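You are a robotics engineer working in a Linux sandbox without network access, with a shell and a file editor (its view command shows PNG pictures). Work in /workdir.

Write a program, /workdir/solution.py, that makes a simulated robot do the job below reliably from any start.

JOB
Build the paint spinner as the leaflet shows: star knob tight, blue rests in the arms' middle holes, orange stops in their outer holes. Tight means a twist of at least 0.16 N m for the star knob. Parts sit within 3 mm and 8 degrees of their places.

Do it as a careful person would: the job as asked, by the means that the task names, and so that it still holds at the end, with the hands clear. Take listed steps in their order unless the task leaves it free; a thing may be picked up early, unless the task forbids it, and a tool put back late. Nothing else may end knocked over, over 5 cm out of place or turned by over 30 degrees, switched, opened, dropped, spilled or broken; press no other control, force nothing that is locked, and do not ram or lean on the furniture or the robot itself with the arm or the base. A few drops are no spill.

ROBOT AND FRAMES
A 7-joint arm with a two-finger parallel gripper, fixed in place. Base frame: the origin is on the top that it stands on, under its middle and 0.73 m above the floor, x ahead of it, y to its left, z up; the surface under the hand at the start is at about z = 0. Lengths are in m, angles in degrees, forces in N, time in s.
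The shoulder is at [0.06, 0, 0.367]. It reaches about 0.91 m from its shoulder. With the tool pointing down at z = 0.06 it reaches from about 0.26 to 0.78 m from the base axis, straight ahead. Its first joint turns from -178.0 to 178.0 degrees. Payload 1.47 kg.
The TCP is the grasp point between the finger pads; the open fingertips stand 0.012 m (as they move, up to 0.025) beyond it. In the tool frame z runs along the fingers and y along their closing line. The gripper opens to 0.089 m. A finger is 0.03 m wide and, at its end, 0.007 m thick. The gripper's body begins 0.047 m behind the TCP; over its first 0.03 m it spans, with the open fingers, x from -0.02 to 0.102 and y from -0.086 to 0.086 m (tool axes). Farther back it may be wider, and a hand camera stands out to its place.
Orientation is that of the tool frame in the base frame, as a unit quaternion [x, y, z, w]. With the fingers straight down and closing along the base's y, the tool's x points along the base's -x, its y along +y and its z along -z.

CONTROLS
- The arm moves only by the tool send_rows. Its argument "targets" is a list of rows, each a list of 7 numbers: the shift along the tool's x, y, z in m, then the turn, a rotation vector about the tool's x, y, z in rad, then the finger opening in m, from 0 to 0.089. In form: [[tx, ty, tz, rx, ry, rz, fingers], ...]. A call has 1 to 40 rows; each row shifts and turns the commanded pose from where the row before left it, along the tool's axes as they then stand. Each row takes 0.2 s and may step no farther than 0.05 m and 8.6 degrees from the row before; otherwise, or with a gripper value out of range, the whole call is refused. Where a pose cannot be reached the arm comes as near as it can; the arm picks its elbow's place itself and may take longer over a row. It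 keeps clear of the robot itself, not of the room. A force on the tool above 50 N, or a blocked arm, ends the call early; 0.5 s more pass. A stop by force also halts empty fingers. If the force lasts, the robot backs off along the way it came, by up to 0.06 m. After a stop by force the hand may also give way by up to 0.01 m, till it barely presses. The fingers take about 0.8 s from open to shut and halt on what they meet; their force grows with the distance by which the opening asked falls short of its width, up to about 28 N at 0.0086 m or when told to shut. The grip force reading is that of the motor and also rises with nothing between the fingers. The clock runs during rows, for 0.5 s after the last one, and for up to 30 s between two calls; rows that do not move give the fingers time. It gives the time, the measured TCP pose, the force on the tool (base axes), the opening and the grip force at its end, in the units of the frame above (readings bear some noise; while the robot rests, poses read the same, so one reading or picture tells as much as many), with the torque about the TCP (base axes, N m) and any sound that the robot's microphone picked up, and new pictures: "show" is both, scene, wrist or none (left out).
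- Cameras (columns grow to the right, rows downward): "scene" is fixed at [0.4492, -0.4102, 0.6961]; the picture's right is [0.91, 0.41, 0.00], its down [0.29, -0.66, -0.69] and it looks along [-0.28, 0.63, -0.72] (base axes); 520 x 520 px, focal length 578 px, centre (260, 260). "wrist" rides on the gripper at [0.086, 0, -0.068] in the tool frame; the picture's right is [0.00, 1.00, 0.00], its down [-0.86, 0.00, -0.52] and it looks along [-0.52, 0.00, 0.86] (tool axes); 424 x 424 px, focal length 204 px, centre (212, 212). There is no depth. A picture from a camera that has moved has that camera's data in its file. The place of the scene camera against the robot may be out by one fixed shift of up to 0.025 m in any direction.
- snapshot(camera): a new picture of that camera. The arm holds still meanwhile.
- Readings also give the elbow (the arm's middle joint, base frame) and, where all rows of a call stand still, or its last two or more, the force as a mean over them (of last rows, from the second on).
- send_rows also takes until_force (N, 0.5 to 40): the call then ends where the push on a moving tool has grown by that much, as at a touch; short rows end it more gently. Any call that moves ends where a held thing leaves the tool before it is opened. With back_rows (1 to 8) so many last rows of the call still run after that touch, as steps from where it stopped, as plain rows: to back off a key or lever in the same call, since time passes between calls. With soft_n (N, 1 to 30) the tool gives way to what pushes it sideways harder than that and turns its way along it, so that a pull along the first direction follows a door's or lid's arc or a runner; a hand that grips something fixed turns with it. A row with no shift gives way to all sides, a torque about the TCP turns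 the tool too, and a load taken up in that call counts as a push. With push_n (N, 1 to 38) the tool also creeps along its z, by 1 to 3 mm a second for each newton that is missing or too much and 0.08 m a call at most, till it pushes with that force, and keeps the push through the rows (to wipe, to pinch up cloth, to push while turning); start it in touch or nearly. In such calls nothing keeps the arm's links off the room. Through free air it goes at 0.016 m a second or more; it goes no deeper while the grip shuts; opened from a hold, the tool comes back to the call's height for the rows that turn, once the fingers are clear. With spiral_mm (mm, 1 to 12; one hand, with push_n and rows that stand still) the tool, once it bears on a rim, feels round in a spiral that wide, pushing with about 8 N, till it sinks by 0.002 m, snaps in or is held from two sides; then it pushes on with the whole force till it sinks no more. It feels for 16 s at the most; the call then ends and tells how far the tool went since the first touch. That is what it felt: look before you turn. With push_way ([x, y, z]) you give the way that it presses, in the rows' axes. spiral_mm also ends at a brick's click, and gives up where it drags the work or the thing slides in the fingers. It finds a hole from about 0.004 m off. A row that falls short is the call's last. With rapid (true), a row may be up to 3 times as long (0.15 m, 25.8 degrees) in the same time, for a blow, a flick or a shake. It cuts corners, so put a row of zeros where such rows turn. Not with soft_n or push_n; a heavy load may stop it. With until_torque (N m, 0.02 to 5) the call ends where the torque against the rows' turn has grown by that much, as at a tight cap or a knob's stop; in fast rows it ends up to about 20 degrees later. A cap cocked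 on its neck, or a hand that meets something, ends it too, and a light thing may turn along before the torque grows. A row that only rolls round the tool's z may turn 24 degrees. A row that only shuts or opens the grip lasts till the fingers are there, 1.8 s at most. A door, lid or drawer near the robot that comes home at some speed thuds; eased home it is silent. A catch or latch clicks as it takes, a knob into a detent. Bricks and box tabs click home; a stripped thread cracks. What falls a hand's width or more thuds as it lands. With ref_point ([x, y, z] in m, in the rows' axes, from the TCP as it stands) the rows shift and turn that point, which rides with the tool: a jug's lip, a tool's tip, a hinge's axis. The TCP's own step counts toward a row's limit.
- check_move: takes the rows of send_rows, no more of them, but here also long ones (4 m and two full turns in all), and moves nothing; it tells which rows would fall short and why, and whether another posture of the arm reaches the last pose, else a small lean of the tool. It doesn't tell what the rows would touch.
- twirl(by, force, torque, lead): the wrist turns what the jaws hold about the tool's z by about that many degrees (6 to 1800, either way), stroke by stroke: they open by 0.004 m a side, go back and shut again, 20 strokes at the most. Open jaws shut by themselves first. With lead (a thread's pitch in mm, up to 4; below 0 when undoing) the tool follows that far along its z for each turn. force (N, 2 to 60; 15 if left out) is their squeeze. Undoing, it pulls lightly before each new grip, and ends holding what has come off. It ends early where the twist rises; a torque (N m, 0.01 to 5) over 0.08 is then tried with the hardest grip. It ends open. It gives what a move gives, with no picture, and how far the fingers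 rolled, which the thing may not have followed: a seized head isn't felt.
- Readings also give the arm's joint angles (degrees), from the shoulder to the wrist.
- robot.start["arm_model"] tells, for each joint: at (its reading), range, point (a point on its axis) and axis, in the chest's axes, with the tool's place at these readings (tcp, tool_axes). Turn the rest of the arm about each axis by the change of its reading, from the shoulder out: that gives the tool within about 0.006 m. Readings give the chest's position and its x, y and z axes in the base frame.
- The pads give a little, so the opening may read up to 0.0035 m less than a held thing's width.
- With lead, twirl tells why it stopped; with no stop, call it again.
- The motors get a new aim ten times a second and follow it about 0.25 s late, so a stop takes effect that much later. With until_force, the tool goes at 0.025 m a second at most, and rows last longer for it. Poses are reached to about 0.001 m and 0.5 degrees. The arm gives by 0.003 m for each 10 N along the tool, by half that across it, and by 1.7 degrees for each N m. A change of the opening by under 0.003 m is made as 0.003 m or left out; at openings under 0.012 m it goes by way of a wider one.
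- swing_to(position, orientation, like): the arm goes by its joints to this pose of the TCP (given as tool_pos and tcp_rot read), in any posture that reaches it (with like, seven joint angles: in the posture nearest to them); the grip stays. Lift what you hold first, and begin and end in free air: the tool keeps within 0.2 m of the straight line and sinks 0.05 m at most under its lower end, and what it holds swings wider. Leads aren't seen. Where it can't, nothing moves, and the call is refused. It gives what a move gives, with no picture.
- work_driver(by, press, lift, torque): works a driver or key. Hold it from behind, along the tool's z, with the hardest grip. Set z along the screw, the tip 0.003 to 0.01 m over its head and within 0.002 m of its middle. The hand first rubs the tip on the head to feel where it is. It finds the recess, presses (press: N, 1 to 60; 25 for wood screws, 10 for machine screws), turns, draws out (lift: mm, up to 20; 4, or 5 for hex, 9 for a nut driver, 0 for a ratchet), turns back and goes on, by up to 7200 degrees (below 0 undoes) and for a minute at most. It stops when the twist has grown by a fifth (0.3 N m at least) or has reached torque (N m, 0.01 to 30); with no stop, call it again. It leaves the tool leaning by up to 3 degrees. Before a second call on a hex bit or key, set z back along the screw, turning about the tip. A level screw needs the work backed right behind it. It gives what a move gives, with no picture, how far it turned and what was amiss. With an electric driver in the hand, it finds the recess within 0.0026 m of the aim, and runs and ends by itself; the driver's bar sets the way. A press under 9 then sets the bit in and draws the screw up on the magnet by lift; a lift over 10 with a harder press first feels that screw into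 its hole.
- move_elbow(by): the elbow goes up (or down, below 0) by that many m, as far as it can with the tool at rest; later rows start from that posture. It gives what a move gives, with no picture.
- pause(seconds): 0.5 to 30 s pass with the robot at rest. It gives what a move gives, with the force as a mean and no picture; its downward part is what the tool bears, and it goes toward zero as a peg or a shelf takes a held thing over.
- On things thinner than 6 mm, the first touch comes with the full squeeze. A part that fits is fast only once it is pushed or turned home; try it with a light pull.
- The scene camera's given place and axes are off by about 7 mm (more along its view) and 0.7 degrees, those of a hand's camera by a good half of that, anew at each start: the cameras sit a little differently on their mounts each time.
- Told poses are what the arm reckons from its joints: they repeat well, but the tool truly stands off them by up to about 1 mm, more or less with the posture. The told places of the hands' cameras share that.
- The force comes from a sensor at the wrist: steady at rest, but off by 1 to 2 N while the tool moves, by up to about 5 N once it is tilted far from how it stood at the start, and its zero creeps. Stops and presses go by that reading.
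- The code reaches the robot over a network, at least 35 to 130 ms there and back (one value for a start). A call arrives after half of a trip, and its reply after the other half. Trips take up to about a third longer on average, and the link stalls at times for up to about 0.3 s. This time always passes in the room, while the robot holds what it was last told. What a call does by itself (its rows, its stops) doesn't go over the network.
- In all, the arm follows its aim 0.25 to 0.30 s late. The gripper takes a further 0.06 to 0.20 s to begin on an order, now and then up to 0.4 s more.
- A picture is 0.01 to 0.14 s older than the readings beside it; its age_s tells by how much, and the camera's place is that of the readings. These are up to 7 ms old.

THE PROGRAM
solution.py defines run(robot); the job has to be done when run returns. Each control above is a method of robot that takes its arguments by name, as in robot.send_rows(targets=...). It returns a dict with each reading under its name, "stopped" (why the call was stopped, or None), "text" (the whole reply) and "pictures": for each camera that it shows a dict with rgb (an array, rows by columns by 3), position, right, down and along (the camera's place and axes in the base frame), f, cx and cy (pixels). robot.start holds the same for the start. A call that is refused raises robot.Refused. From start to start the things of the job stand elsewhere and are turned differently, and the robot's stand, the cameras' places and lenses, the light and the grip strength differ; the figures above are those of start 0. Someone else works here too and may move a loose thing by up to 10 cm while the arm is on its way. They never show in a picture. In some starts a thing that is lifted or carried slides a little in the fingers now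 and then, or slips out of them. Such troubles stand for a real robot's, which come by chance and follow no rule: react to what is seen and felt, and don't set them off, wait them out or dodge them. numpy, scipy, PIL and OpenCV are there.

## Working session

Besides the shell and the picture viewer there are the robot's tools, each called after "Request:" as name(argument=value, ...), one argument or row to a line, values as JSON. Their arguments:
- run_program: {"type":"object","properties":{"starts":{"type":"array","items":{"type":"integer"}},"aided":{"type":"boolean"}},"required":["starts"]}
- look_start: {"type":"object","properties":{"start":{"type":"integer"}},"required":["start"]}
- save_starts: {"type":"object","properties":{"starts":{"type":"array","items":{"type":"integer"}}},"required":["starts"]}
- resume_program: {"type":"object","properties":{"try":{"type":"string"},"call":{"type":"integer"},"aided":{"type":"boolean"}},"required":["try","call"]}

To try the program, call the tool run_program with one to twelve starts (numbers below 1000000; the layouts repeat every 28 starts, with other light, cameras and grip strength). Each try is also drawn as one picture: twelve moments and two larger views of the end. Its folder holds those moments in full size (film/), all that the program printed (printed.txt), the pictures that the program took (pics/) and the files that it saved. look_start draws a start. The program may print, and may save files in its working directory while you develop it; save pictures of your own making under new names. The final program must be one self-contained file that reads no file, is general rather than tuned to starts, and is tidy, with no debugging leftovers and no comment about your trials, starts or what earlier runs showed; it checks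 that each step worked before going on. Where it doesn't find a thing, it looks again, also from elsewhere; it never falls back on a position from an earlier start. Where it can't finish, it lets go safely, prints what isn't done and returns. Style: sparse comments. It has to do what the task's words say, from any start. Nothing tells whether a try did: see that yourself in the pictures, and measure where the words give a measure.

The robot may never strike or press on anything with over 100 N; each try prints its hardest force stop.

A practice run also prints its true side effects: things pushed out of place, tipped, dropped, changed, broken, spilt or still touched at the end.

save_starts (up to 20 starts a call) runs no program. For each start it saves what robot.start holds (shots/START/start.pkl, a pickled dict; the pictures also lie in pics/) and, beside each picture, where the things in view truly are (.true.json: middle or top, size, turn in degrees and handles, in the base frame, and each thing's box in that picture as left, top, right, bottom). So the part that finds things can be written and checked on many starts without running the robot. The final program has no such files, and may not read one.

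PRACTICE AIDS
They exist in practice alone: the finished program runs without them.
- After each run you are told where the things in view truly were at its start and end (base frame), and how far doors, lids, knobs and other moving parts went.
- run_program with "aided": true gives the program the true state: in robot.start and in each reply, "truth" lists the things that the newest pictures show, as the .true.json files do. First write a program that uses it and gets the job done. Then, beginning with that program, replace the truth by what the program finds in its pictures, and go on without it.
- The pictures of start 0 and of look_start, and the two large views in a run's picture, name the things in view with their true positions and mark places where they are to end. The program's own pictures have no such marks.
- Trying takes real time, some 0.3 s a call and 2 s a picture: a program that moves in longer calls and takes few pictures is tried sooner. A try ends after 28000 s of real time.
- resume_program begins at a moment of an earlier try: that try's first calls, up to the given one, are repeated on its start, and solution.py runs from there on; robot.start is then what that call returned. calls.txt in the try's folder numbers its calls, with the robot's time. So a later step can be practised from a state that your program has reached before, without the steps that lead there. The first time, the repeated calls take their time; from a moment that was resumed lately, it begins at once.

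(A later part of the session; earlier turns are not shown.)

```bash
cd /workdir && cat src/e_find.py src/f_bench.py
```

```text
# ---------------------------------------------------------------- finding things

CELL = 0.0025
LEAFLET_WIDTH, LEAFLET_TOP, LEAFLET_SLOPE = 0.42, 0.268, rad(63)


class Plan:
    """Several views laid over each other on level planes, as seen from above."""

    def __init__(self, views, blockers, low=(-0.4, -0.9), high=(0.95, 0.9)):
        self.views, self.low = views, np.array(low)
        self.size = tuple(np.int32((np.array(high) - low) / CELL))
        self.weights, self.likes = [], {}
        for view in views:
            side, eye = len(view.fine), view.camera[:3, 3]
            uv = np.mgrid[1.5:side:4, 1.5:side:4].T
            rays = np.dstack([(uv - view.centre) / view.f, np.ones(uv.shape[:2])]) @ view.camera[:3, :3].T
            depth = (eye[2] - 0.015) / np.maximum(-rays[..., 2], 1e-3)
            seen = view.sees(eye + rays * depth[..., None], blockers) & (unit(rays)[..., 2] < -0.5)
            weight = cv2.erode(np.float32(seen / depth * unit(rays)[..., 2] ** 2), np.ones((3, 3)))
            self.weights.append(cv2.resize(weight, (side, side)))

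    def spread(self, view, image, z):
        to_camera = inverse(view.camera)[:3] @ [[CELL, 0, self.low[0]], [0, CELL, self.low[1]], [0, 0, z], [0, 0, 1]]
        lens = np.array([[view.f, 0, view.centre[0]], [0, view.f, view.centre[1]], [0, 0, 1]])
        return cv2.warpPerspective(image, lens @ to_camera, self.size, flags=cv2.INTER_LINEAR | cv2.WARP_INVERSE_MAP)

    def mean(self, layers, z):
        """The weighted mean of one flattened layer per view, zero where nothing is seen, and where that is."""
        weights = [self.spread(view, weight, z) for view, weight in zip(self.views, self.weights)]
        return sum(w * layer for w, layer in zip(weights, layers)) / (sum(weights) + 0.2), 1 - 0.2 / (sum(weights) + 0.2)

    def colour(self, colour, z):
        if colour not in self.likes:
            self.likes[colour] = [np.float32(likeness(colour, view.fine)) for view in self.views]
        return self.mean([self.spread(view, like, z) for view, like in zip(self.views, self.likes[colour])], z)

    def edges(self, z):
        return self.mean([edge_directions(self.spread(view, view.fine, z)) for view in self.views], z)[0]

    def place(self, row, column, z):
        return np.array([self.low[0] + column * CELL, self.low[1] + row * CELL, z])


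def edge_directions(rgb):
    """Edges as complex numbers of up to unit size, turned by twice their normal's angle."""
    across, down, third = cv2.Sobel(rgb, -1, 1, 0), cv2.Sobel(rgb, -1, 0, 1), np.full(3, 1 / 3, np.float32)
    field = (across ** 2 - down ** 2) @ third + 2j * ((across * down) @ third)
    return field / (np.abs(field) + (0.5 * (rgb @ third + 40)) ** 2)


def grid_round(radius):
    span = np.arange(-int(radius / CELL) - 1, int(radius / CELL) + 2) * CELL
    return span + 1j * span[:, None]


def filtered(image, kernel):
    return cv2.filter2D(np.float32(image), -1, np.float32(kernel / np.abs(kernel).sum()), borderType=cv2.BORDER_CONSTANT)


def share(colour_map, patch):
    like, seen = colour_map
    return filtered(like, patch) / (filtered(seen, patch) + 0.05)


def bar_responses(shape, plan):
    length, width = shape.points[:, :2].max(0)
    wood, green = plan.colour("wood", 0.02), plan.colour("green", 0.008)
    for yaw in rad(np.arange(0, 180, 4 if shape is ARM else 6)):
        at = grid_round(shape.radius + 0.02) * np.exp(-1j * yaw)
        beyond = np.maximum(np.abs(at.real) - length, np.abs(at.imag) - width)
        inside, round_it = beyond < 0, np.abs(beyond - 0.011) < 0.007
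        if shape is ARM:
            response = filtered(wood[0], inside) - 1.5 * share(wood, round_it)
        elif shape is PEG_BOARD:
            response = np.minimum(share(wood, beyond < -0.015), 1.5 * share(green, inside & (beyond > -0.013)))
        else:
            response = np.minimum(share(wood, inside) + filtered(green[0], inside), 3 * filtered(green[0], inside))
        yield response - (shape is not ARM) * share(green, round_it), 0.015 if shape is ARM else shape.height / 2, yaw


def disc_responses(shape, plan):
    radius = 0.0165 if shape is KNOB else shape.radius
    at = grid_round(radius + 0.016)
    heights = {FOOT: (0.01,), HUB: (0.02, 0.03), BEARING: (0.009, 0.017), KNOB: (0.015, 0.028)}
    for z in heights.get(shape, (0.01, 0.024, 0.038)):
        like, round_it = plan.colour(shape.colour, z), np.abs(np.abs(at) - radius - 0.01) < 0.004
        response = share(like, np.abs(at) < 0.9 * radius)
        if shape is KNOB:
            sides = [share(like, round_it & ((at * 1j ** k).real > 0.7 * np.abs(at))) for k in range(4)]
            response = 5 * (response - (np.max(sides, 0) + np.median(sides, 0)) / 2)
        else:
            response -= share(like, round_it)
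        if shape in heights:
            edges, ring = plan.edges(z), np.exp(-((np.abs(at) - radius) / 0.002) ** 2 + 2j * np.angle(at))
            response = 0.4 * response + 0.64 * (filtered(edges.real, ring.real) + filtered(edges.imag, ring.imag))
        yield response, {FOOT: 0.043, HUB: z - 0.006, BEARING: z - 0.004, KNOB: z - 0.005}.get(shape, z), 0.0


def spots(shape, plan, count):
    """The likeliest places for the middle of a shape, best first."""
    best, where = -1, 0
    for response, z, yaw in (bar_responses if shape.turns == 2 else disc_responses)(shape, plan):
        best, where = np.maximum(best, response), np.where(response > best, z + 1j * yaw, where)
    found = []
    while len(found) < count and best.max() > 0.15:
        row, column = np.unravel_index(best.argmax(), best.shape)
        found.append((pose(plan.place(row, column, where[row, column].real), Z * where[row, column].imag), best.max()))
        apart = np.maximum(shape.points[:, :2].max(0), 0.02) / CELL
        cv2.ellipse(best, ((float(column), float(row)), 2 * apart, np.degrees(where[row, column].imag)), -1, -1)
    return found


def attitudes(shape):
    """The ways a shape may lie, about its middle."""
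    if shape is ARM:
        level = [pose(X * x, X * rad(roll)) for roll in (0, 30, 90, 150, 180, 210, 270, 330) for x in (-0.012, 0, 0.012)]
        propped = [pose(Z * abs(pitch) / 20) @ spin(Y, pitch) @ spin(X, rad(roll))
                   for pitch in (-0.25, -0.1, 0.1, 0.25) for roll in (0, 90, 180, 270)]
        return np.array(level + propped)
    if shape in GROUNDED:
        return np.array([pose(shift, Z * yaw) for shift in (0 * X, X / 150, -X / 150, Y / 150, -Y / 150) for yaw in (0, 0.05, -0.05)])
    tilts = {0: 1, 22: 5, 60: 9, 90: 12, 125: 9, 180: 1}
    spins = np.arange(3) * 2 * np.pi / 3 / shape.turns if shape.turns else [0]
    tipped = [spin(heading(2 * np.pi * k / count), rad(tilt)) for tilt, count in tilts.items() for k in range(count)]
    return np.array([T @ spin(Z, angle) for T in tipped for angle in spins] + [shifted(spin(Z, angle), Z * rise)
                    for rise in (-0.008, 0, 0.008) for angle in np.r_[spins, spins + np.mean(spins) / 2]])


def levelled(shape, T):
    """The pose turned about the shape's middle till its axis is plumb."""
    up = T[:3, 2] * np.sign(T[2, 2])
    return nudged(shape, T, np.r_[0, 0, 0, unit(np.cross(up, Z)) * np.arccos(min(up[2], 1))])


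def identify(shape, starts, views, blockers):
    """The pose that the views bear out best, searched from several starts, and its agreement."""
    distance = min(norm(view.camera[:3, 3] - starts[0, :3, 3]) for view in views)
    wide = np.clip(1.7 / distance, 4.5, 10)
    belief = stiffness(0.012, 0.01 if shape in GROUNDED else 0.25)
    belief[5, 5] = 0.25 ** -2
    poses = refine(shape, starts, views, blockers, belief, (wide, 0.7 * wide, 4, 3))
    poses = poses[np.argsort(-judge(shape, poses, views, blockers)[1])[:6]]
    shakes = np.r_[np.zeros((1, 6)), np.eye(6)[:3] * 0.003, np.eye(6)[:3] * -0.003]
    if shape not in GROUNDED:
        shakes = np.r_[shakes, [np.r_[poses[0, :3, 2] * rise, poses[0, :3, 0] * np.pi] for rise in (-0.003, 0, 0.003)]]
    poses = np.concatenate([poses[1:], nudged(shape, poses[0], shakes)])
    poses = refine(shape, poses, views, blockers, belief, (4, 3, 3, 2, 2))
    scores, merits = judge(shape, poses, views, blockers)
    best, score = poses[merits.argmax()], scores[merits.argmax()]
    if shape is BEARING and best[2, 2] < 0:
        best = nudged(shape, best, np.r_[0, 0, 0, best[:3, 0] * np.pi])
    if abs(best[2, 2]) > np.cos(rad(12)):
        level = refine(shape, levelled(shape, best)[None], views, blockers, stiffness(0.005, (1e-3, 1e-3, 0.2)), (3, 2, 2))[0]
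        level_score = agreement(shape, level, views, blockers)
        if level_score > score - 0.04:
            return level, level_score
    return best, score


def find_leaflet(views, blockers):
    """The standing leaflet as solids, from the features that its views share; empty if it isn't seen."""
    sift, features, points = cv2.SIFT_create(contrastThreshold=0.02), [], []
    for view in views:
        keys, marks = sift.detectAndCompute(cv2.resize(np.uint8(np.minimum(view.fine.mean(-1), 255)), None, fx=2, fy=2), None)
        if len(keys) > 10:
            uv = (np.array([key.pt for key in keys]) - 0.5) / 2
            rays = unit(np.c_[(uv - view.centre) / view.f, np.ones(len(uv))]) @ view.camera[:3, :3].T
            features.append((view.camera[:3, 3], rays, unit(np.sqrt(marks))))
    for (eye, rays, marks), (other_eye, other_rays, other_marks) in itertools.combinations(features, 2):
        base = other_eye - eye
        fits = np.abs(unit(np.cross(base, rays)) @ other_rays.T) < 0.02
        alike = np.where(fits, marks @ other_marks.T, 0)
        i = np.flatnonzero((alike.argmax(0)[alike.argmax(1)] == np.arange(len(rays))) & (alike.max(1) > 0.88))
        a, b = rays[i], other_rays[alike.argmax(1)[i]]
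        cos = (a * b).sum(1)
        along = (a @ base - cos * (b @ base)) / (1 - cos ** 2 + 1e-9)
        at = eye + a * along[:, None]
        points.append(at[(cos < 0.98) & (along > 0.1) & (along < 0.9) & (at[:, 2] > 0.03) & (at[:, 2] < LEAFLET_TOP)])
    points = np.concatenate(points + [np.zeros((0, 3))])
    if len(points) < 20:
        return []
    backs = heading(rad(np.arange(0, 360, 1.0)))
    depths = backs @ points.T - points[:, 2] / np.tan(LEAFLET_SLOPE)
    votes = np.array([np.convolve(np.histogram(row, 500, (-1, 1))[0], (1, 2, 2, 2, 1), "same") for row in depths])
    way, step = np.unravel_index(votes.argmax(), votes.shape)
    on_sheet = np.abs(depths[way] - (step + 0.5) / 250 + 1) < 0.008
    frame = spin(Z, rad(way)) @ pose(X * np.median(depths[way, on_sheet]))
    side = np.sort(carry(inverse(frame), points[on_sheet])[:, 1])
    side = side[np.abs(side - np.median(side)) < LEAFLET_WIDTH]
    if len(side) < 15 or np.ptp(points[on_sheet, 2]) < 0.1:
        return []
    low, high = min(side[2] - 0.02, side[-3] - LEAFLET_WIDTH + 0.005), max(side[-3] + 0.02, side[2] + LEAFLET_WIDTH - 0.005)
    sheet = box((-0.003, low, -0.01), (0.05, high, LEAFLET_TOP / np.sin(LEAFLET_SLOPE) + 0.004))
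    return [sheet.moved(frame @ spin(Y, np.pi / 2 - LEAFLET_SLOPE)), box((0.07, low, 0), (0.2, high, 0.13)).moved(frame),
            box((0.13, low, 0), (0.18, high, LEAFLET_TOP)).moved(frame)]


def find_cloths(plan):
    """Boxes round the heaps of coloured cloth, level by level."""
    solids = []
    for z in (0.02, 0.05, 0.08):
        cloth = cv2.blur(plan.colour("red", z)[0] + plan.colour("yellow", z)[0], (5, 5))
        heap = cv2.morphologyEx(np.uint8(cloth > 0.6), cv2.MORPH_OPEN, np.ones((9, 9)))
        for contour in cv2.findContours(heap, cv2.RETR_EXTERNAL, cv2.CHAIN_APPROX_SIMPLE)[0]:
            (column, row), size, angle = cv2.minAreaRect(contour)
            if z == 0.02 or any(solid.distance(plan.place(row, column, z - 0.03)) < 0 for solid in solids):
                half = np.r_[np.array(size) * CELL * 0.43, 0.02]
                solids.append(Solid(pose(plan.place(row, column, z), Z * rad(angle)), half))
    return solids


class Thing:
    """A thing on the table; once it is mounted, `base` is the thing that it rides on."""

    def __init__(self, shape, T, sure=True):
        self.shape, self.T, self.sure = shape, T, sure
        self.home, self.base, self.tries, self.cornered = T, None, 0, 0

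    @property
    def middle(self):
        return carry(self.T, self.shape.middle[None])[0]

    @property
    def solids(self):
        return [solid.moved(self.T) for solid in self.shape.solids]


def solids_of(things, *but):
    return [solid for thing in things if thing not in but for solid in thing.solids]


def calibrate(mount, things, views, blockers, reaches):
    """Adjusts the camera's mount and the things' poses together till all views agree."""
    for reach in reaches:
        A, b = np.zeros((6 * len(things) + 6,) * 2), np.zeros(6 * len(things) + 6)
        A[:6, :6] = stiffness((0.002, 0.002, 0.005), 0.006)
        error = inverse(CAMERA) @ mount
        b[:6] = -A[:6, :6] @ np.r_[error[:3, 3], turn_of(error)]
        for k, thing in enumerate(things, 1):
            own, others = np.r_[6 * k:6 * k + 6], blockers + solids_of(things, thing)
            A[np.ix_(own, own)] += stiffness(0.004, 0.03)
            if thing.shape in GROUNDED:
                ground = np.array([0, 0, 0.0005 ** -2, 0.002 ** -2, 0.002 ** -2, 0])
                A[own, own] += ground
                b[own] += ground * np.r_[-thing.T[:3, 3], np.cross(thing.T[:3, 2], Z)]
            for view in views:
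                match, camera = Match(thing.shape, thing.T[None], view, others, reach), view.camera
                borne, due = match.weight @ match.support, match.weight.sum()
                if borne > 0.35 * due:
                    J = np.c_[-match.slope @ camera[:3, :3], np.cross(match.slope, match.points - camera[:3, 3]) @ camera[:3, :3],
                              match.slope, np.cross(match.points - thing.middle, match.slope)]
                    weighted, both = J.T * match.trust(0.6 * reach) / reach ** 2, np.r_[:6, own]
                    A[np.ix_(both, both)] += weighted @ J
                    b[both] += weighted @ match.offset
        steps = 1.2 * np.linalg.solve(A, b).reshape(-1, 6)
        mount[:] = mount @ pose(steps[0, :3], steps[0, 3:])
        for thing, step in zip(things, steps[1:]):
            thing.T = nudged(thing.shape, thing.T, step)


def clearest(views, point, blockers):
    probes = point + np.r_[np.eye(3), -np.eye(3)] * 0.012
    return sorted(views, key=lambda view: -view.sees(probes, blockers).mean() / norm(view.camera[:3, 3] - point))[:4]


def discover(shape, plan, known, blockers, count, refuted=()):
    """Up to so many new things of a shape in the plan's views, best first; refuted ones count against their places."""
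    found, best = [], 0
    for T, response in spots(shape, plan, count + sum(thing.shape is shape for thing in [*known, *refuted]) + 3):
        doubt = 0.6 ** sum(thing.shape is shape and norm(thing.middle - T[:3, 3]) < 0.025 for thing in refuted)
        taken = crowded(Thing(shape, shifted(T, Z * 0.004) @ pose(-shape.middle)), known)
        in_reach = norm(T[:3, 3] - SHOULDER) < 0.87 and STAND[1].distance(T[:3, 3]) > 0.01
        if in_reach and not taken and (len(found) < count or response > 0.5 * best):
            T, score = identify(shape, T @ attitudes(shape) @ pose(-shape.middle), clearest(plan.views, T[:3, 3], blockers),
                                blockers + solids_of(known))
            if score > 0.22 and Thing(shape, T).middle[2] < 0.13:
                found.append((doubt * (response + score), Thing(shape, T, score > 0.35)))
                best = max(best, doubt * response)
    new = []
    for _, thing in sorted(found, key=lambda entry: -entry[0]):
        if len(new) < count and not crowded(thing, known + new):
            new.append(thing)
    return new


def crowded(thing, things):
    """Whether another thing takes up the room that this one would need."""
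    boards = (PARTS_BOARD, PEG_BOARD)
    if thing.shape in boards:
        return any(solid.distance(thing.middle) < 0.04 for solid in solids_of(t for t in things if t.shape in boards))
    core = carry(thing.T, thing.shape.middle + np.outer((0, 0.08, -0.08) if thing.shape is ARM else (0,), X))
    return any(solid.distance(core).min() < (-0.003 if other.shape in boards else 0.003)
               for other in things for solid in other.solids)


# ---------------------------------------------------------------- keeping track of the table

STOCK = {FOOT: 1, PARTS_BOARD: 1, PEG_BOARD: 1, ARM: 2, HUB: 1, REST: 4, STOP: 4, KNOB: 1, BEARING: 1}
UNSEEN = [box((-2, -2, 0), (2, 2, 0.275))]  # the room that is kept for things not yet found
SMALL_THINGS = box((-2, -2, 0), (2, 2, 0.05))


class Moved(Trouble):
    """The table is no longer as it was last seen."""


class Bench:
    """What is known of the things on the table, and the looking that keeps it true."""

    def __init__(self, robot):
        self.robot, self.arm = robot, Arm(robot, self.room)
        self.lens, self.mount, self.balance = robot.start["pictures"]["wrist"], CAMERA.copy(), None
        self.things, self.refuted, self.leaflet, self.cloths = [], [], UNSEEN, []
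        self.held, self.grip = None, np.eye(4)
        self.surveys, self.calibrated = 0, False

    def room(self, *but):
        return self.leaflet + self.cloths + solids_of(self.things, self.held, *but)

    def blockers(self, *but):
        return STAND + self.leaflet + solids_of(self.things, *but)

    def all(self, shape):
        return [thing for thing in self.things if thing.shape is shape]

    def mounted(self, *shapes):
        return [thing for thing in self.things if thing.base and (thing.shape in shapes or not shapes)]

    @property
    def foot(self):
        if not self.all(FOOT):
            raise Moved("the foot is not to be seen")
        return self.all(FOOT)[0]

    def move(self, thing, T):
        """Notes a thing's new pose; what rides on it goes along."""
        for rider in self.things:
            if rider.base is thing:
                self.move(rider, T @ inverse(thing.T) @ rider.T)
        thing.T = T

    def shoot(self):
        if self.held:
            self.held.T = self.arm.T @ self.grip
        return self.robot.snapshot(camera="wrist")["pictures"]["wrist"], self.arm.T, self.arm.opening

    def view(self):
        return View(*self.shoot(), self.mount, self.balance)

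    def look_at(self, thing, earlier=(), distance=0.17):
        """A view of a thing from another side than the earlier ones; None if there is no place to look from."""
        target, axis = thing.middle, thing.T[:3, 2]
        probes = carry(thing.T, thing.shape.points[::len(thing.shape.points) // 24]) * (1, 1, 0) + Z * target[2] * 1.4
        turn, lean, u, v, far = grid(rad(np.arange(-160, 161, 40)), (0, -0.3, 0.35), (0, -0.45, 0.45), (-0.4, -0.05), (1, 1.3, 1.7))
        tools = pointing_down((0, 0, 0), bearing_of(target - SHOULDER) + turn, lean)
        cameras = tools @ self.mount
        rays = np.einsum("nij,nj->ni", cameras[:, :3, :3], unit(np.c_[u, v, np.ones_like(u)]))
        tools = shifted(tools, target - (distance * far)[:, None] * rays - cameras[:, :3, 3])
        slant = np.arccos(-rays[:, 2])
        cost = 3 * (far - 1) + np.abs(u) + 4 * np.abs(slant - rad(28))
        for view in earlier:
            cost += 6 * np.maximum(0, rad(48) - np.arccos(np.clip(rays @ unit(target - view.camera[:3, 3]), -1, 1)))
        if abs(axis[2]) < 0.9:
            cost += 3 * np.abs(rays @ axis)
        hand = np.concatenate([finger_balls(self.arm.opening), hand_balls(self.arm.opening), self.arm.load])
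        clear = np.flatnonzero(clearance(carry_balls(tools, hand), STAND + [TABLE] + self.room()) > 0.022)
        order = clear[np.argsort(cost[clear])][:160]
        q, reached = postures(tools[order])
        cost = np.where(reached & (self.arm.gaps(q) > 0.02), cost[order] + strain(q) + 0.3 * norm(q - self.arm.q), np.inf)
        best, blockers = np.argsort(cost)[:40], self.blockers(thing, self.held, *self.mounted())
        for i in best:
            sight = Sight(self.lens, tools[order[i]], self.arm.opening, self.mount)
            sight.hand += [solid.moved(sight.tool @ self.grip) for solid in self.held.shape.solids] if self.held else []
            cost[i] += 8 * (1 - sight.sees(probes, blockers).mean())
        for i in best[np.argsort(cost[best])][:6]:
            if np.isfinite(cost[i]) and self.arm.travel(q[i]):
                return self.view()
        return None

    def look_round(self, thing, count, distance, earlier=()):
        views = []
        for _ in range(count):
            views += filter(None, [self.look_at(thing, [*earlier, *views], distance)])
        return views

    def survey(self):
        """Pictures of the whole table from above; each survey takes them from other places."""
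        reach, lean, shift = ((0.39, 20, 0), (0.33, 5, 15), (0.48, 25, -12))[self.surveys % 3]
        self.surveys += 1
        azimuths, shots = rad(np.arange(-105, 106, 30) + shift), []
        for azimuth in azimuths[::-1] if self.arm.q[0] > 0 else azimuths:
            q, reached = postures(pointing_down(SHOULDER + reach * heading(azimuth) + Z * 0.35, azimuth, rad(lean))[None])
            if reached[0] and self.arm.gaps(q)[0] > 0.03 and self.arm.travel(q[0]):
                shots.append(self.shoot())
        if not shots:
            raise Trouble("no place to look at the table from")
        if self.balance is None:
            self.balance = grey_balance([picture for picture, _, _ in shots])
        return [View(*shot, self.mount, self.balance) for shot in shots]

    def learn_room(self, views):
        """Finds the leaflet and the large things, and with them how the camera sits."""
        while self.leaflet is UNSEEN:
            self.leaflet = find_leaflet(views, STAND) or (UNSEEN if self.surveys % 3 else [])
            views += self.survey() if self.leaflet is UNSEEN else []
        self.things = []
        self.find_things((*GROUNDED, ARM), views)
        self.learn_camera(views)

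    def forget_moved(self, views):
        self.find_foot(Plan(views, STAND + self.leaflet))
        self.things = [thing for thing in self.things if thing.base or thing is self.foot or not self.gone(thing, views)]

    def find_things(self, shapes, views):
        plan = Plan(views, STAND + self.leaflet)
        self.cloths = find_cloths(plan)
        for shape in shapes:
            missing = STOCK[shape] - len(self.all(shape))
            if missing > 0:
                self.things += discover(shape, plan, self.things, STAND + self.leaflet, missing, self.refuted)

    def gone(self, thing, views):
        views, blockers = clearest(views, thing.middle, STAND + self.leaflet), self.blockers(thing)
        T = refine(thing.shape, thing.T[None], views, blockers, stiffness(0.001, 0.01), (3, 2, 2))[0]
        if thing.sure and self.showing(thing, thing.T, views)[1].sum() < 40:
            return False
        return norm(T[:3, 3] - thing.T[:3, 3]) > 0.003 or agreement(thing.shape, T, views, blockers) < 0.35

    def learn_camera(self, survey):
        """Finds how the camera truly sits on the hand, from close views of the arms and the foot."""
        calibrate(self.mount, self.things, survey, STAND + self.leaflet, (8, 8, 6, 5, 4, 4, 3, 3, 2, 2))
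        self.cloths.append(SMALL_THINGS)
        views = []
        for thing, count in [(arm, 3) for arm in self.all(ARM)] + [(self.foot, 2)]:
            own = self.look_round(thing, count, 0.2, views[-1:])
            T, score = self.identify(thing, own) if own else (None, 0)
            thing.T, views = T if score > 0.35 else thing.T, views + own
        calibrate(self.mount, self.things, survey + views, STAND + self.leaflet, (4, 3, 3, 2, 2, 1.5, 1.5))
        self.leaflet, self.calibrated = find_leaflet(survey, STAND) or self.leaflet, True

    def identify(self, thing, views):
        """The best pose and its agreement, searched round the place where a thing is thought to be."""
        shape, found = thing.shape, []
        for offset in np.r_[[0 * Z], np.eye(3), -np.eye(3)] * 0.008:
            at = pose(thing.middle + offset, Z * bearing_of(thing.T[:3, 0]))
            found.append(identify(shape, at @ attitudes(shape) @ pose(-shape.middle), views, self.blockers(thing)))
            if found[-1][1] > 0.45:
                break
        return max(found, key=lambda entry: entry[1])

    def showing(self, thing, T, views):
        """For each view, the length of a thing's edges that it bears out, and the length that should show."""
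        return np.array([Match(thing.shape, T[None], view, self.blockers(thing), 2).totals(1)[:, 0] for view in views]).T

    def bears_out(self, thing, T, views, least):
        """Whether each view that shows enough of a thing agrees with the pose; None if none shows enough."""
        borne, due = self.showing(thing, T, views)
        return bool(np.all((borne > least * due)[due > 25])) if due.max() > 25 else None

    def locate(self, thing):
        """Measures a loose thing's pose from close by, and its neighbours' with it."""
        distance = 0.21 if thing.shape is ARM else 0.16
        views = self.look_round(thing, 1, distance)
        for enough in (0.5, 0.42, 0.34) if views else ():
            views += self.look_round(thing, 1, distance, views)
            T, score = self.identify(thing, views[-3:])
            if score > 0.3:
                thing.T = T
            if score > enough and self.bears_out(thing, T, views[-3:], 0.22) and (len(views) > 2 or abs(T[2, 2]) > 0.999):
                thing.sure = True
                return self.check_neighbours(thing, views[-3:])
            if score < 0.2:
                break
        self.things.remove(thing)
        self.refuted.append(thing)
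        raise Moved(f"the {thing.shape.name} is not where it was")

    def check_neighbours(self, thing, views):
        for other in self.things:
            gap = min(solid.distance(thing.middle) for solid in other.solids)
            if other is not thing and other.shape is not FOOT and not other.base and gap < 0.09:
                belief = stiffness(0.002, (0.003, 0.003, 0.02) if other.shape in GROUNDED else 0.03)
                T = refine(other.shape, other.T[None], views, self.blockers(other), belief, (4, 3, 2))[0]
                if self.bears_out(other, T, views, 0.25):
                    other.T = T

    def confirm(self, thing):
        """Checks with one more picture that a thing is still in its place."""
        view = self.view()
        belief = stiffness(0.0008, (0.004, 0.004, 0.01))
        T = refine(thing.shape, thing.T[None], [view], self.blockers(thing), belief, (3, 2, 2))[0]
        if self.bears_out(thing, T, [view], 0.2) is False or norm(T[:3, 3] - thing.T[:3, 3]) > 0.0025:
            raise Trouble(f"the {thing.shape.name} has shifted")
        self.move(thing, T)

    def find_foot(self, plan):
        for found in discover(FOOT, plan, [], STAND + self.leaflet, 1):
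            self.move(self.foot, pose(found.T[:3, 3] - self.foot.T[:3, 3]) @ self.foot.T)
            self.follow_spinner(plan.views, 0.002)

    def follow_spinner(self, views, spread):
        """Fits the foot, and the rotor's turn and tilt, to fresh views; tells whether they bear it out."""
        foot = self.foot
        start = pose(foot.T[:3, 3] * (1, 1, 0))
        T = refine(FOOT, start[None], views, self.blockers(foot), stiffness((spread, spread, 0.0007), 1e-3), (5, 4, 3, 2, 2))[0]
        if self.bears_out(foot, T, views[-1:], 0.15) is False:
            return False
        self.move(foot, pose(T[:3, 3] - foot.T[:3, 3]) @ foot.T)
        rotor = sorted(self.mounted(ARM) or self.mounted(HUB), key=lambda thing: -self.showing(thing, thing.T, views)[1].sum())
        return all([self.follow_rotor(thing, views, thing is rotor[0]) for thing in rotor][:1])

    def follow_rotor(self, thing, views, leads):
        """Fits the hub or an arm on the spindle; the one that leads takes the whole rotor along."""
        shape, belief = thing.shape, stiffness(0.0006, (0.025, 0.025, 0.1))
        start = shifted(thing.T, self.foot.T[:3, 3] + Z * SEAT[shape] + shape.middle - thing.middle)
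        poses = refine(shape, start[None], views, self.blockers(thing), belief, (6, 4, 3, 2, 2))
        scores = judge(shape, poses, views, self.blockers(thing))[0]
        if leads and scores[0] < (0.45 if shape is ARM else 1):
            blockers = self.blockers(thing, *self.mounted(ARM, REST, STOP))
            span = 90 if len(self.mounted(ARM)) == 1 else 45
            starts = nudged(shape, start, np.outer(rad(np.arange(-span, span + 1, 3 if shape is ARM else 10)), np.eye(6)[5]))
            turned = refine(shape, starts, views, blockers, belief, (6, 4, 3, 2, 2))
            turned_scores, turned_merits = judge(shape, turned, views, blockers)
            if turned_scores[turned_merits.argmax()] > scores[0] + 0.04:
                poses, scores = turned[[turned_merits.argmax()]], turned_scores[[turned_merits.argmax()]]
        if scores[0] < 0.25:
            return self.bears_out(thing, start, views, 0.25) is not False
        moving = self.mounted(HUB)[0] if leads else thing
        self.move(moving, poses[0] @ inverse(thing.T) @ moving.T)
        return True

    def measure_spinner(self, part=None):
        """Looks at the foot and what is on it from two sides; returns the views."""
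        for distance in (0.2, 0.22, 0.3):
            views = self.look_round(part or self.foot, 2, distance)
            if not views:
                continue
            if self.follow_spinner(views, 0.003) and self.bears_out(self.foot, self.foot.T, views, 0.15):
                return views
            centre = self.foot.T[:2, 3]
            self.find_foot(Plan(views[-1:], STAND + self.leaflet, centre - 0.25, centre + 0.25))
        raise Moved("the foot is not where it was")
```

```bash
cd /workdir && cat src/g_holds.py
```

```text
# ---------------------------------------------------------------- choosing how to hold a thing

WIDTH = {BEARING: 0.034, HUB: 0.055, ARM: 0.028, KNOB: 0.035, REST: 0.022, STOP: 0.016}
BANDS = {BEARING: (0, 0.01), HUB: (0, 0.022), KNOB: (0.013, 0.022), REST: (PIN, 0.0253), STOP: (PIN, 0.047)}
BITES = {BEARING: (0.005,), HUB: (0.011,), KNOB: (0.0175,), REST: (0.018, 0.022), STOP: (0.027, 0.038)}
ARM_REACH, END_GRIP, LOW_RISE = 0.125, 0.1, 0.006
SPINS = spin(Z, rad(np.arange(0, 360, 15)))


def grips_on(width, point, x, depth, azimuth, lean):
    """Poses in the tool frame that put a point of the thing between the pads, that deep behind their tips."""
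    return pose(np.c_[x, 0 * x, fingertip(width) - depth]) @ inverse(pointing_down(point, azimuth, lean))


def round_holds(width, band, heights, azimuths=(0,)):
    """Grips, and their costs, on a round body that the pads can touch within a band along its axis."""
    height, x, depth, azimuth, lean = grid(heights, (0, -0.005, 0.005, -0.01, 0.01), (0.0005, 0.003, 0.007),
                                           azimuths, rad(np.arange(-180, 180, 15)))
    grips = grips_on(width, np.outer(height, Z), x, depth, azimuth, lean)
    axis = carry(grips, np.outer(np.linspace(*band, 40), Z))
    behind = fingertip(width) - axis[..., 2]
    inset = np.minimum(0.0155 - np.abs(axis[..., 0]), behind) * (behind < 0.022)
    length, inset = (inset > 0.0005).mean(1) * np.ptp(band), inset.max(1)
    firm = (length > 0.004) & (inset > 0.0035)
    return grips[firm], 0.01 / length[firm] + 0.008 / inset[firm] + 40 * np.abs(x[firm])


def holds_on(shape):
    if shape is ARM:
        along, depth, azimuth, side, lean = grid((0.045, 0.06, 0.08, 0.105), (0.0045, 0.002, -0.0005), (0, np.pi), (0, np.pi),
                                                 rad([0, -8, 8, -16, 16]))
        grips = grips_on(WIDTH[ARM], np.outer(along, X) + shape.middle, 0 * along, depth, azimuth, side + lean)
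        return grips, 60 * (along - 0.045) + 200 * (0.0045 - depth) + 3 * np.abs(lean) + 1.5 * (grips[:, 0, 3] < 0)
    return round_holds(WIDTH[shape], BANDS[shape], BITES[shape], rad(np.arange(0, 90, 15)) if shape is HUB else (0,))


def end_holds():
    """Grips on an arm's end with the fingers leaning toward its middle."""
    x, depth, azimuth, side, lean = grid((0, 0.005, 0.01), (0.003, 0.006), (0, np.pi), (0, np.pi), rad([0, 15, 30, 45, 60]))
    way = np.cos(azimuth) * np.cos(side)
    point = np.outer(np.cos(side), Z * 0.002) + X * END_GRIP + ARM.middle
    grips = grips_on(WIDTH[ARM], point, x * way, depth, azimuth, side - lean * way)
    return grips, 60 * x + 100 * (0.006 - depth) + 3 * np.cos(lean)


def edge_holds():
    """Grips across the thickness of an arm that stands on its side."""
    along, depth, azimuth, side, lean = grid((0.035, 0.06, 0.09), [-0.003], (0, np.pi), (0, np.pi), rad([0, -12, 12]))
    grips = grips_on(ARM.height, np.outer(along, X), 0 * along, depth, azimuth, side + lean)
    return grips @ spin(X, np.pi / 2) @ pose(-ARM.middle), 60 * along + 3 * np.abs(lean)


def pinches(shape, T, azimuth):
    """Grips on a thing just as it lies, closing across the azimuth, with their costs and width."""
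    points = carry(T, shape.points)
    across = points @ heading(azimuth + np.pi / 2)
    touches = np.array([points[np.abs(across - end) < 0.0005].mean(0) for end in (across.min(), across.max())])
    x, depth, turn, lean = grid((0, -0.005, 0.005, -0.01, 0.01), (0.002, 0.006, 0.012), (0, np.pi), rad(np.arange(-75, 76, 15)))
    width = np.ptp(across)
    grips = grips_on(width, touches.mean(0), x, depth, azimuth + turn, lean)
    on_pads = carry(grips, touches)
    firm = np.all((np.abs(on_pads[..., 0]) < 0.014) & (on_pads[..., 2] < fingertip(width) - 0.0015), 1)
    return grips[firm] @ T, (40 * np.abs(x) + 100 * (0.012 - depth))[firm], width


def spare_holds(shape, T):
    """Sets of grips, with their costs and width, that serve to get a thing out of a corner."""
    if shape is ARM:
        return [(*holds_on(ARM), WIDTH[ARM]), (*end_holds(), WIDTH[ARM]), (*edge_holds(), ARM.height)]
    turns = rad([0, 90, 15, -15, 75, -75, 30, -30, 60, -60, 45, -45])
    return [(*holds_on(shape), WIDTH[shape])] + [pinches(shape, T, bearing_of(T[:3, 2]) + turn) for turn in turns]


def held_end(T):
    return carry(T, ARM.middle + [X * END_GRIP])[0]


def laying_down(tool, grip, spot):
    """Tool poses that swing a standing arm down about its lower end, along the spot's x."""
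    pivot = held_end(tool @ grip)
    height = pivot[2] - spot[2, 3]
    radius = max(height, END_GRIP + ARM_REACH - 0.003)
    angles = np.linspace(np.arccos(height / radius), np.arccos(0.012 / radius), 15)
    arc = radius * (np.outer(np.sin(angles), spot[:3, 0]) + np.outer(np.cos(angles), Z))
    upright = unit(np.cross(tool[:3, 2], -Z)) * np.arccos(-tool[2, 2])
    return (pose(pivot + arc - arc[0], np.outer(np.linspace(0, 1, len(arc)), upright)) @ shifted(tool, -pivot))[1:]


def alike(shape, T):
    """The poses in which a thing looks the same to the fingers."""
    if shape in (ARM, HUB):
        return T @ SPINS[::len(SPINS) // shape.turns]
    across = carry(inverse(T), np.array([Z, 0 * Z]))
    poses = T @ spin(Z, bearing_of(across[0] - across[1]) * (abs(T[2, 2]) < 0.99)) @ SPINS
    return np.r_[poses, poses @ pose(2 * shape.middle, X * np.pi)] if shape is BEARING else poses


def way_out(tools, rise):
    """The hand leaves a place straight up by the rise, and then up and back; from under things, only back."""
    lifted = shifted(tools, Z * rise)
    return lifted, shifted(lifted, 0.04 * unit(Z * (rise > LOW_RISE) - tools[..., :3, 2]))


class Access:
    """The cost of having the hand on a thing, for each of its places and each grip."""

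    def __init__(self, width, places, grips, solids, rise, costs=0.0, least=0.0012, steep=0.2):
        self.width, self.places, self.rise, self.least = width, places, rise, least
        self.solids = STAND + [TABLE] + solids
        self.tools = places[:, None] @ inverse(grips)
        down, aslant = -self.tools[..., 2, 2], np.abs(self.tools[..., 2, 1])
        self.cost = np.where((down > steep) & (aslant < 0.6), np.reshape(costs, (-1, 1)) + 3 * (1 - down) + 2 * aslant, np.inf)
        self.checked = np.zeros(len(grips), bool)
        self.opening, self.q = np.full(self.cost.shape, width + 0.007), np.zeros(self.cost.shape + (7,))

    def gaps(self, tools, spheres):
        return clearance(carry_balls(tools, spheres), self.solids, 0.02)

    def check(self, batch):
        """Adds, for some of the grips, what the room and the arm's reach make them cost."""
        self.checked[batch] = True
        narrow, wide = self.width + 0.007, self.width + 0.014
        whole_hand = np.r_[finger_balls(wide), hand_balls(wide)]

        def live():
            place, grip = np.nonzero(np.isfinite(self.cost[:, batch]))
            return place, batch[grip]

        for spheres, share, least, ample in ((np.r_[finger_balls(self.width), finger_balls(narrow)], 0, self.least, 0.003),
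                                             (hand_balls(wide), 0, 0.005, 0.02),
                                             (np.r_[finger_balls(narrow), hand_balls(wide)], 0.4, self.least, 0.004),
                                             (whole_hand, 1, self.least, 0.005)):
            i = live()
            gap = self.gaps(shifted(self.tools[i], share * self.rise * Z), spheres)
            self.cost[i] += np.where(gap < least, np.inf, 2 * ramp(gap, ample, least) ** 2)
        i = live()
        if not len(i[0]):
            return
        tools = self.tools[i]
        roomy = np.minimum(self.gaps(tools, finger_balls(wide)), self.gaps(shifted(tools, 0.4 * self.rise * Z), finger_balls(wide))) \
            > np.minimum(0.002, self.gaps(tools, finger_balls(narrow)) - 0.0003)
        self.opening[i] = np.where(roomy, wide, narrow)
        lifted, away = way_out(tools, self.rise)
        q, fine = postures(tools)
        cost = strain(q) + 1.5 * ~roomy
        fine &= clearance(link_balls(q)[:, 3:], self.solids) > 0.008
        for T in (lifted, away):
            q, reached = postures(T, q)
            fine &= reached
        fine &= (self.gaps(away, whole_hand) > 0.006) & (clearance(link_balls(q)[:, 3:], self.solids) > 0.008)
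        self.cost[i] += np.where(fine, cost + strain(q), np.inf)
        self.q[i] = q

    def best(self, grip):
        return self.cost[:, grip].argmin(), grip


def cheapest(costs, *ends):
    """The grip that costs least over all ends of a carry, or None if none serves them all."""
    def totals():
        return costs + sum(end.cost.min(0) + ~end.checked for end in ends)

    while np.isfinite(totals().min()):
        unchecked = ~np.all([end.checked for end in ends], 0)
        order = np.argsort(totals())
        if not unchecked[order[0]]:
            return order[0]
        batch = order[unchecked[order]][:16]
        for end in ends:
            end.check(batch[np.isfinite(totals()[batch]) & ~end.checked[batch]])
    return None
```

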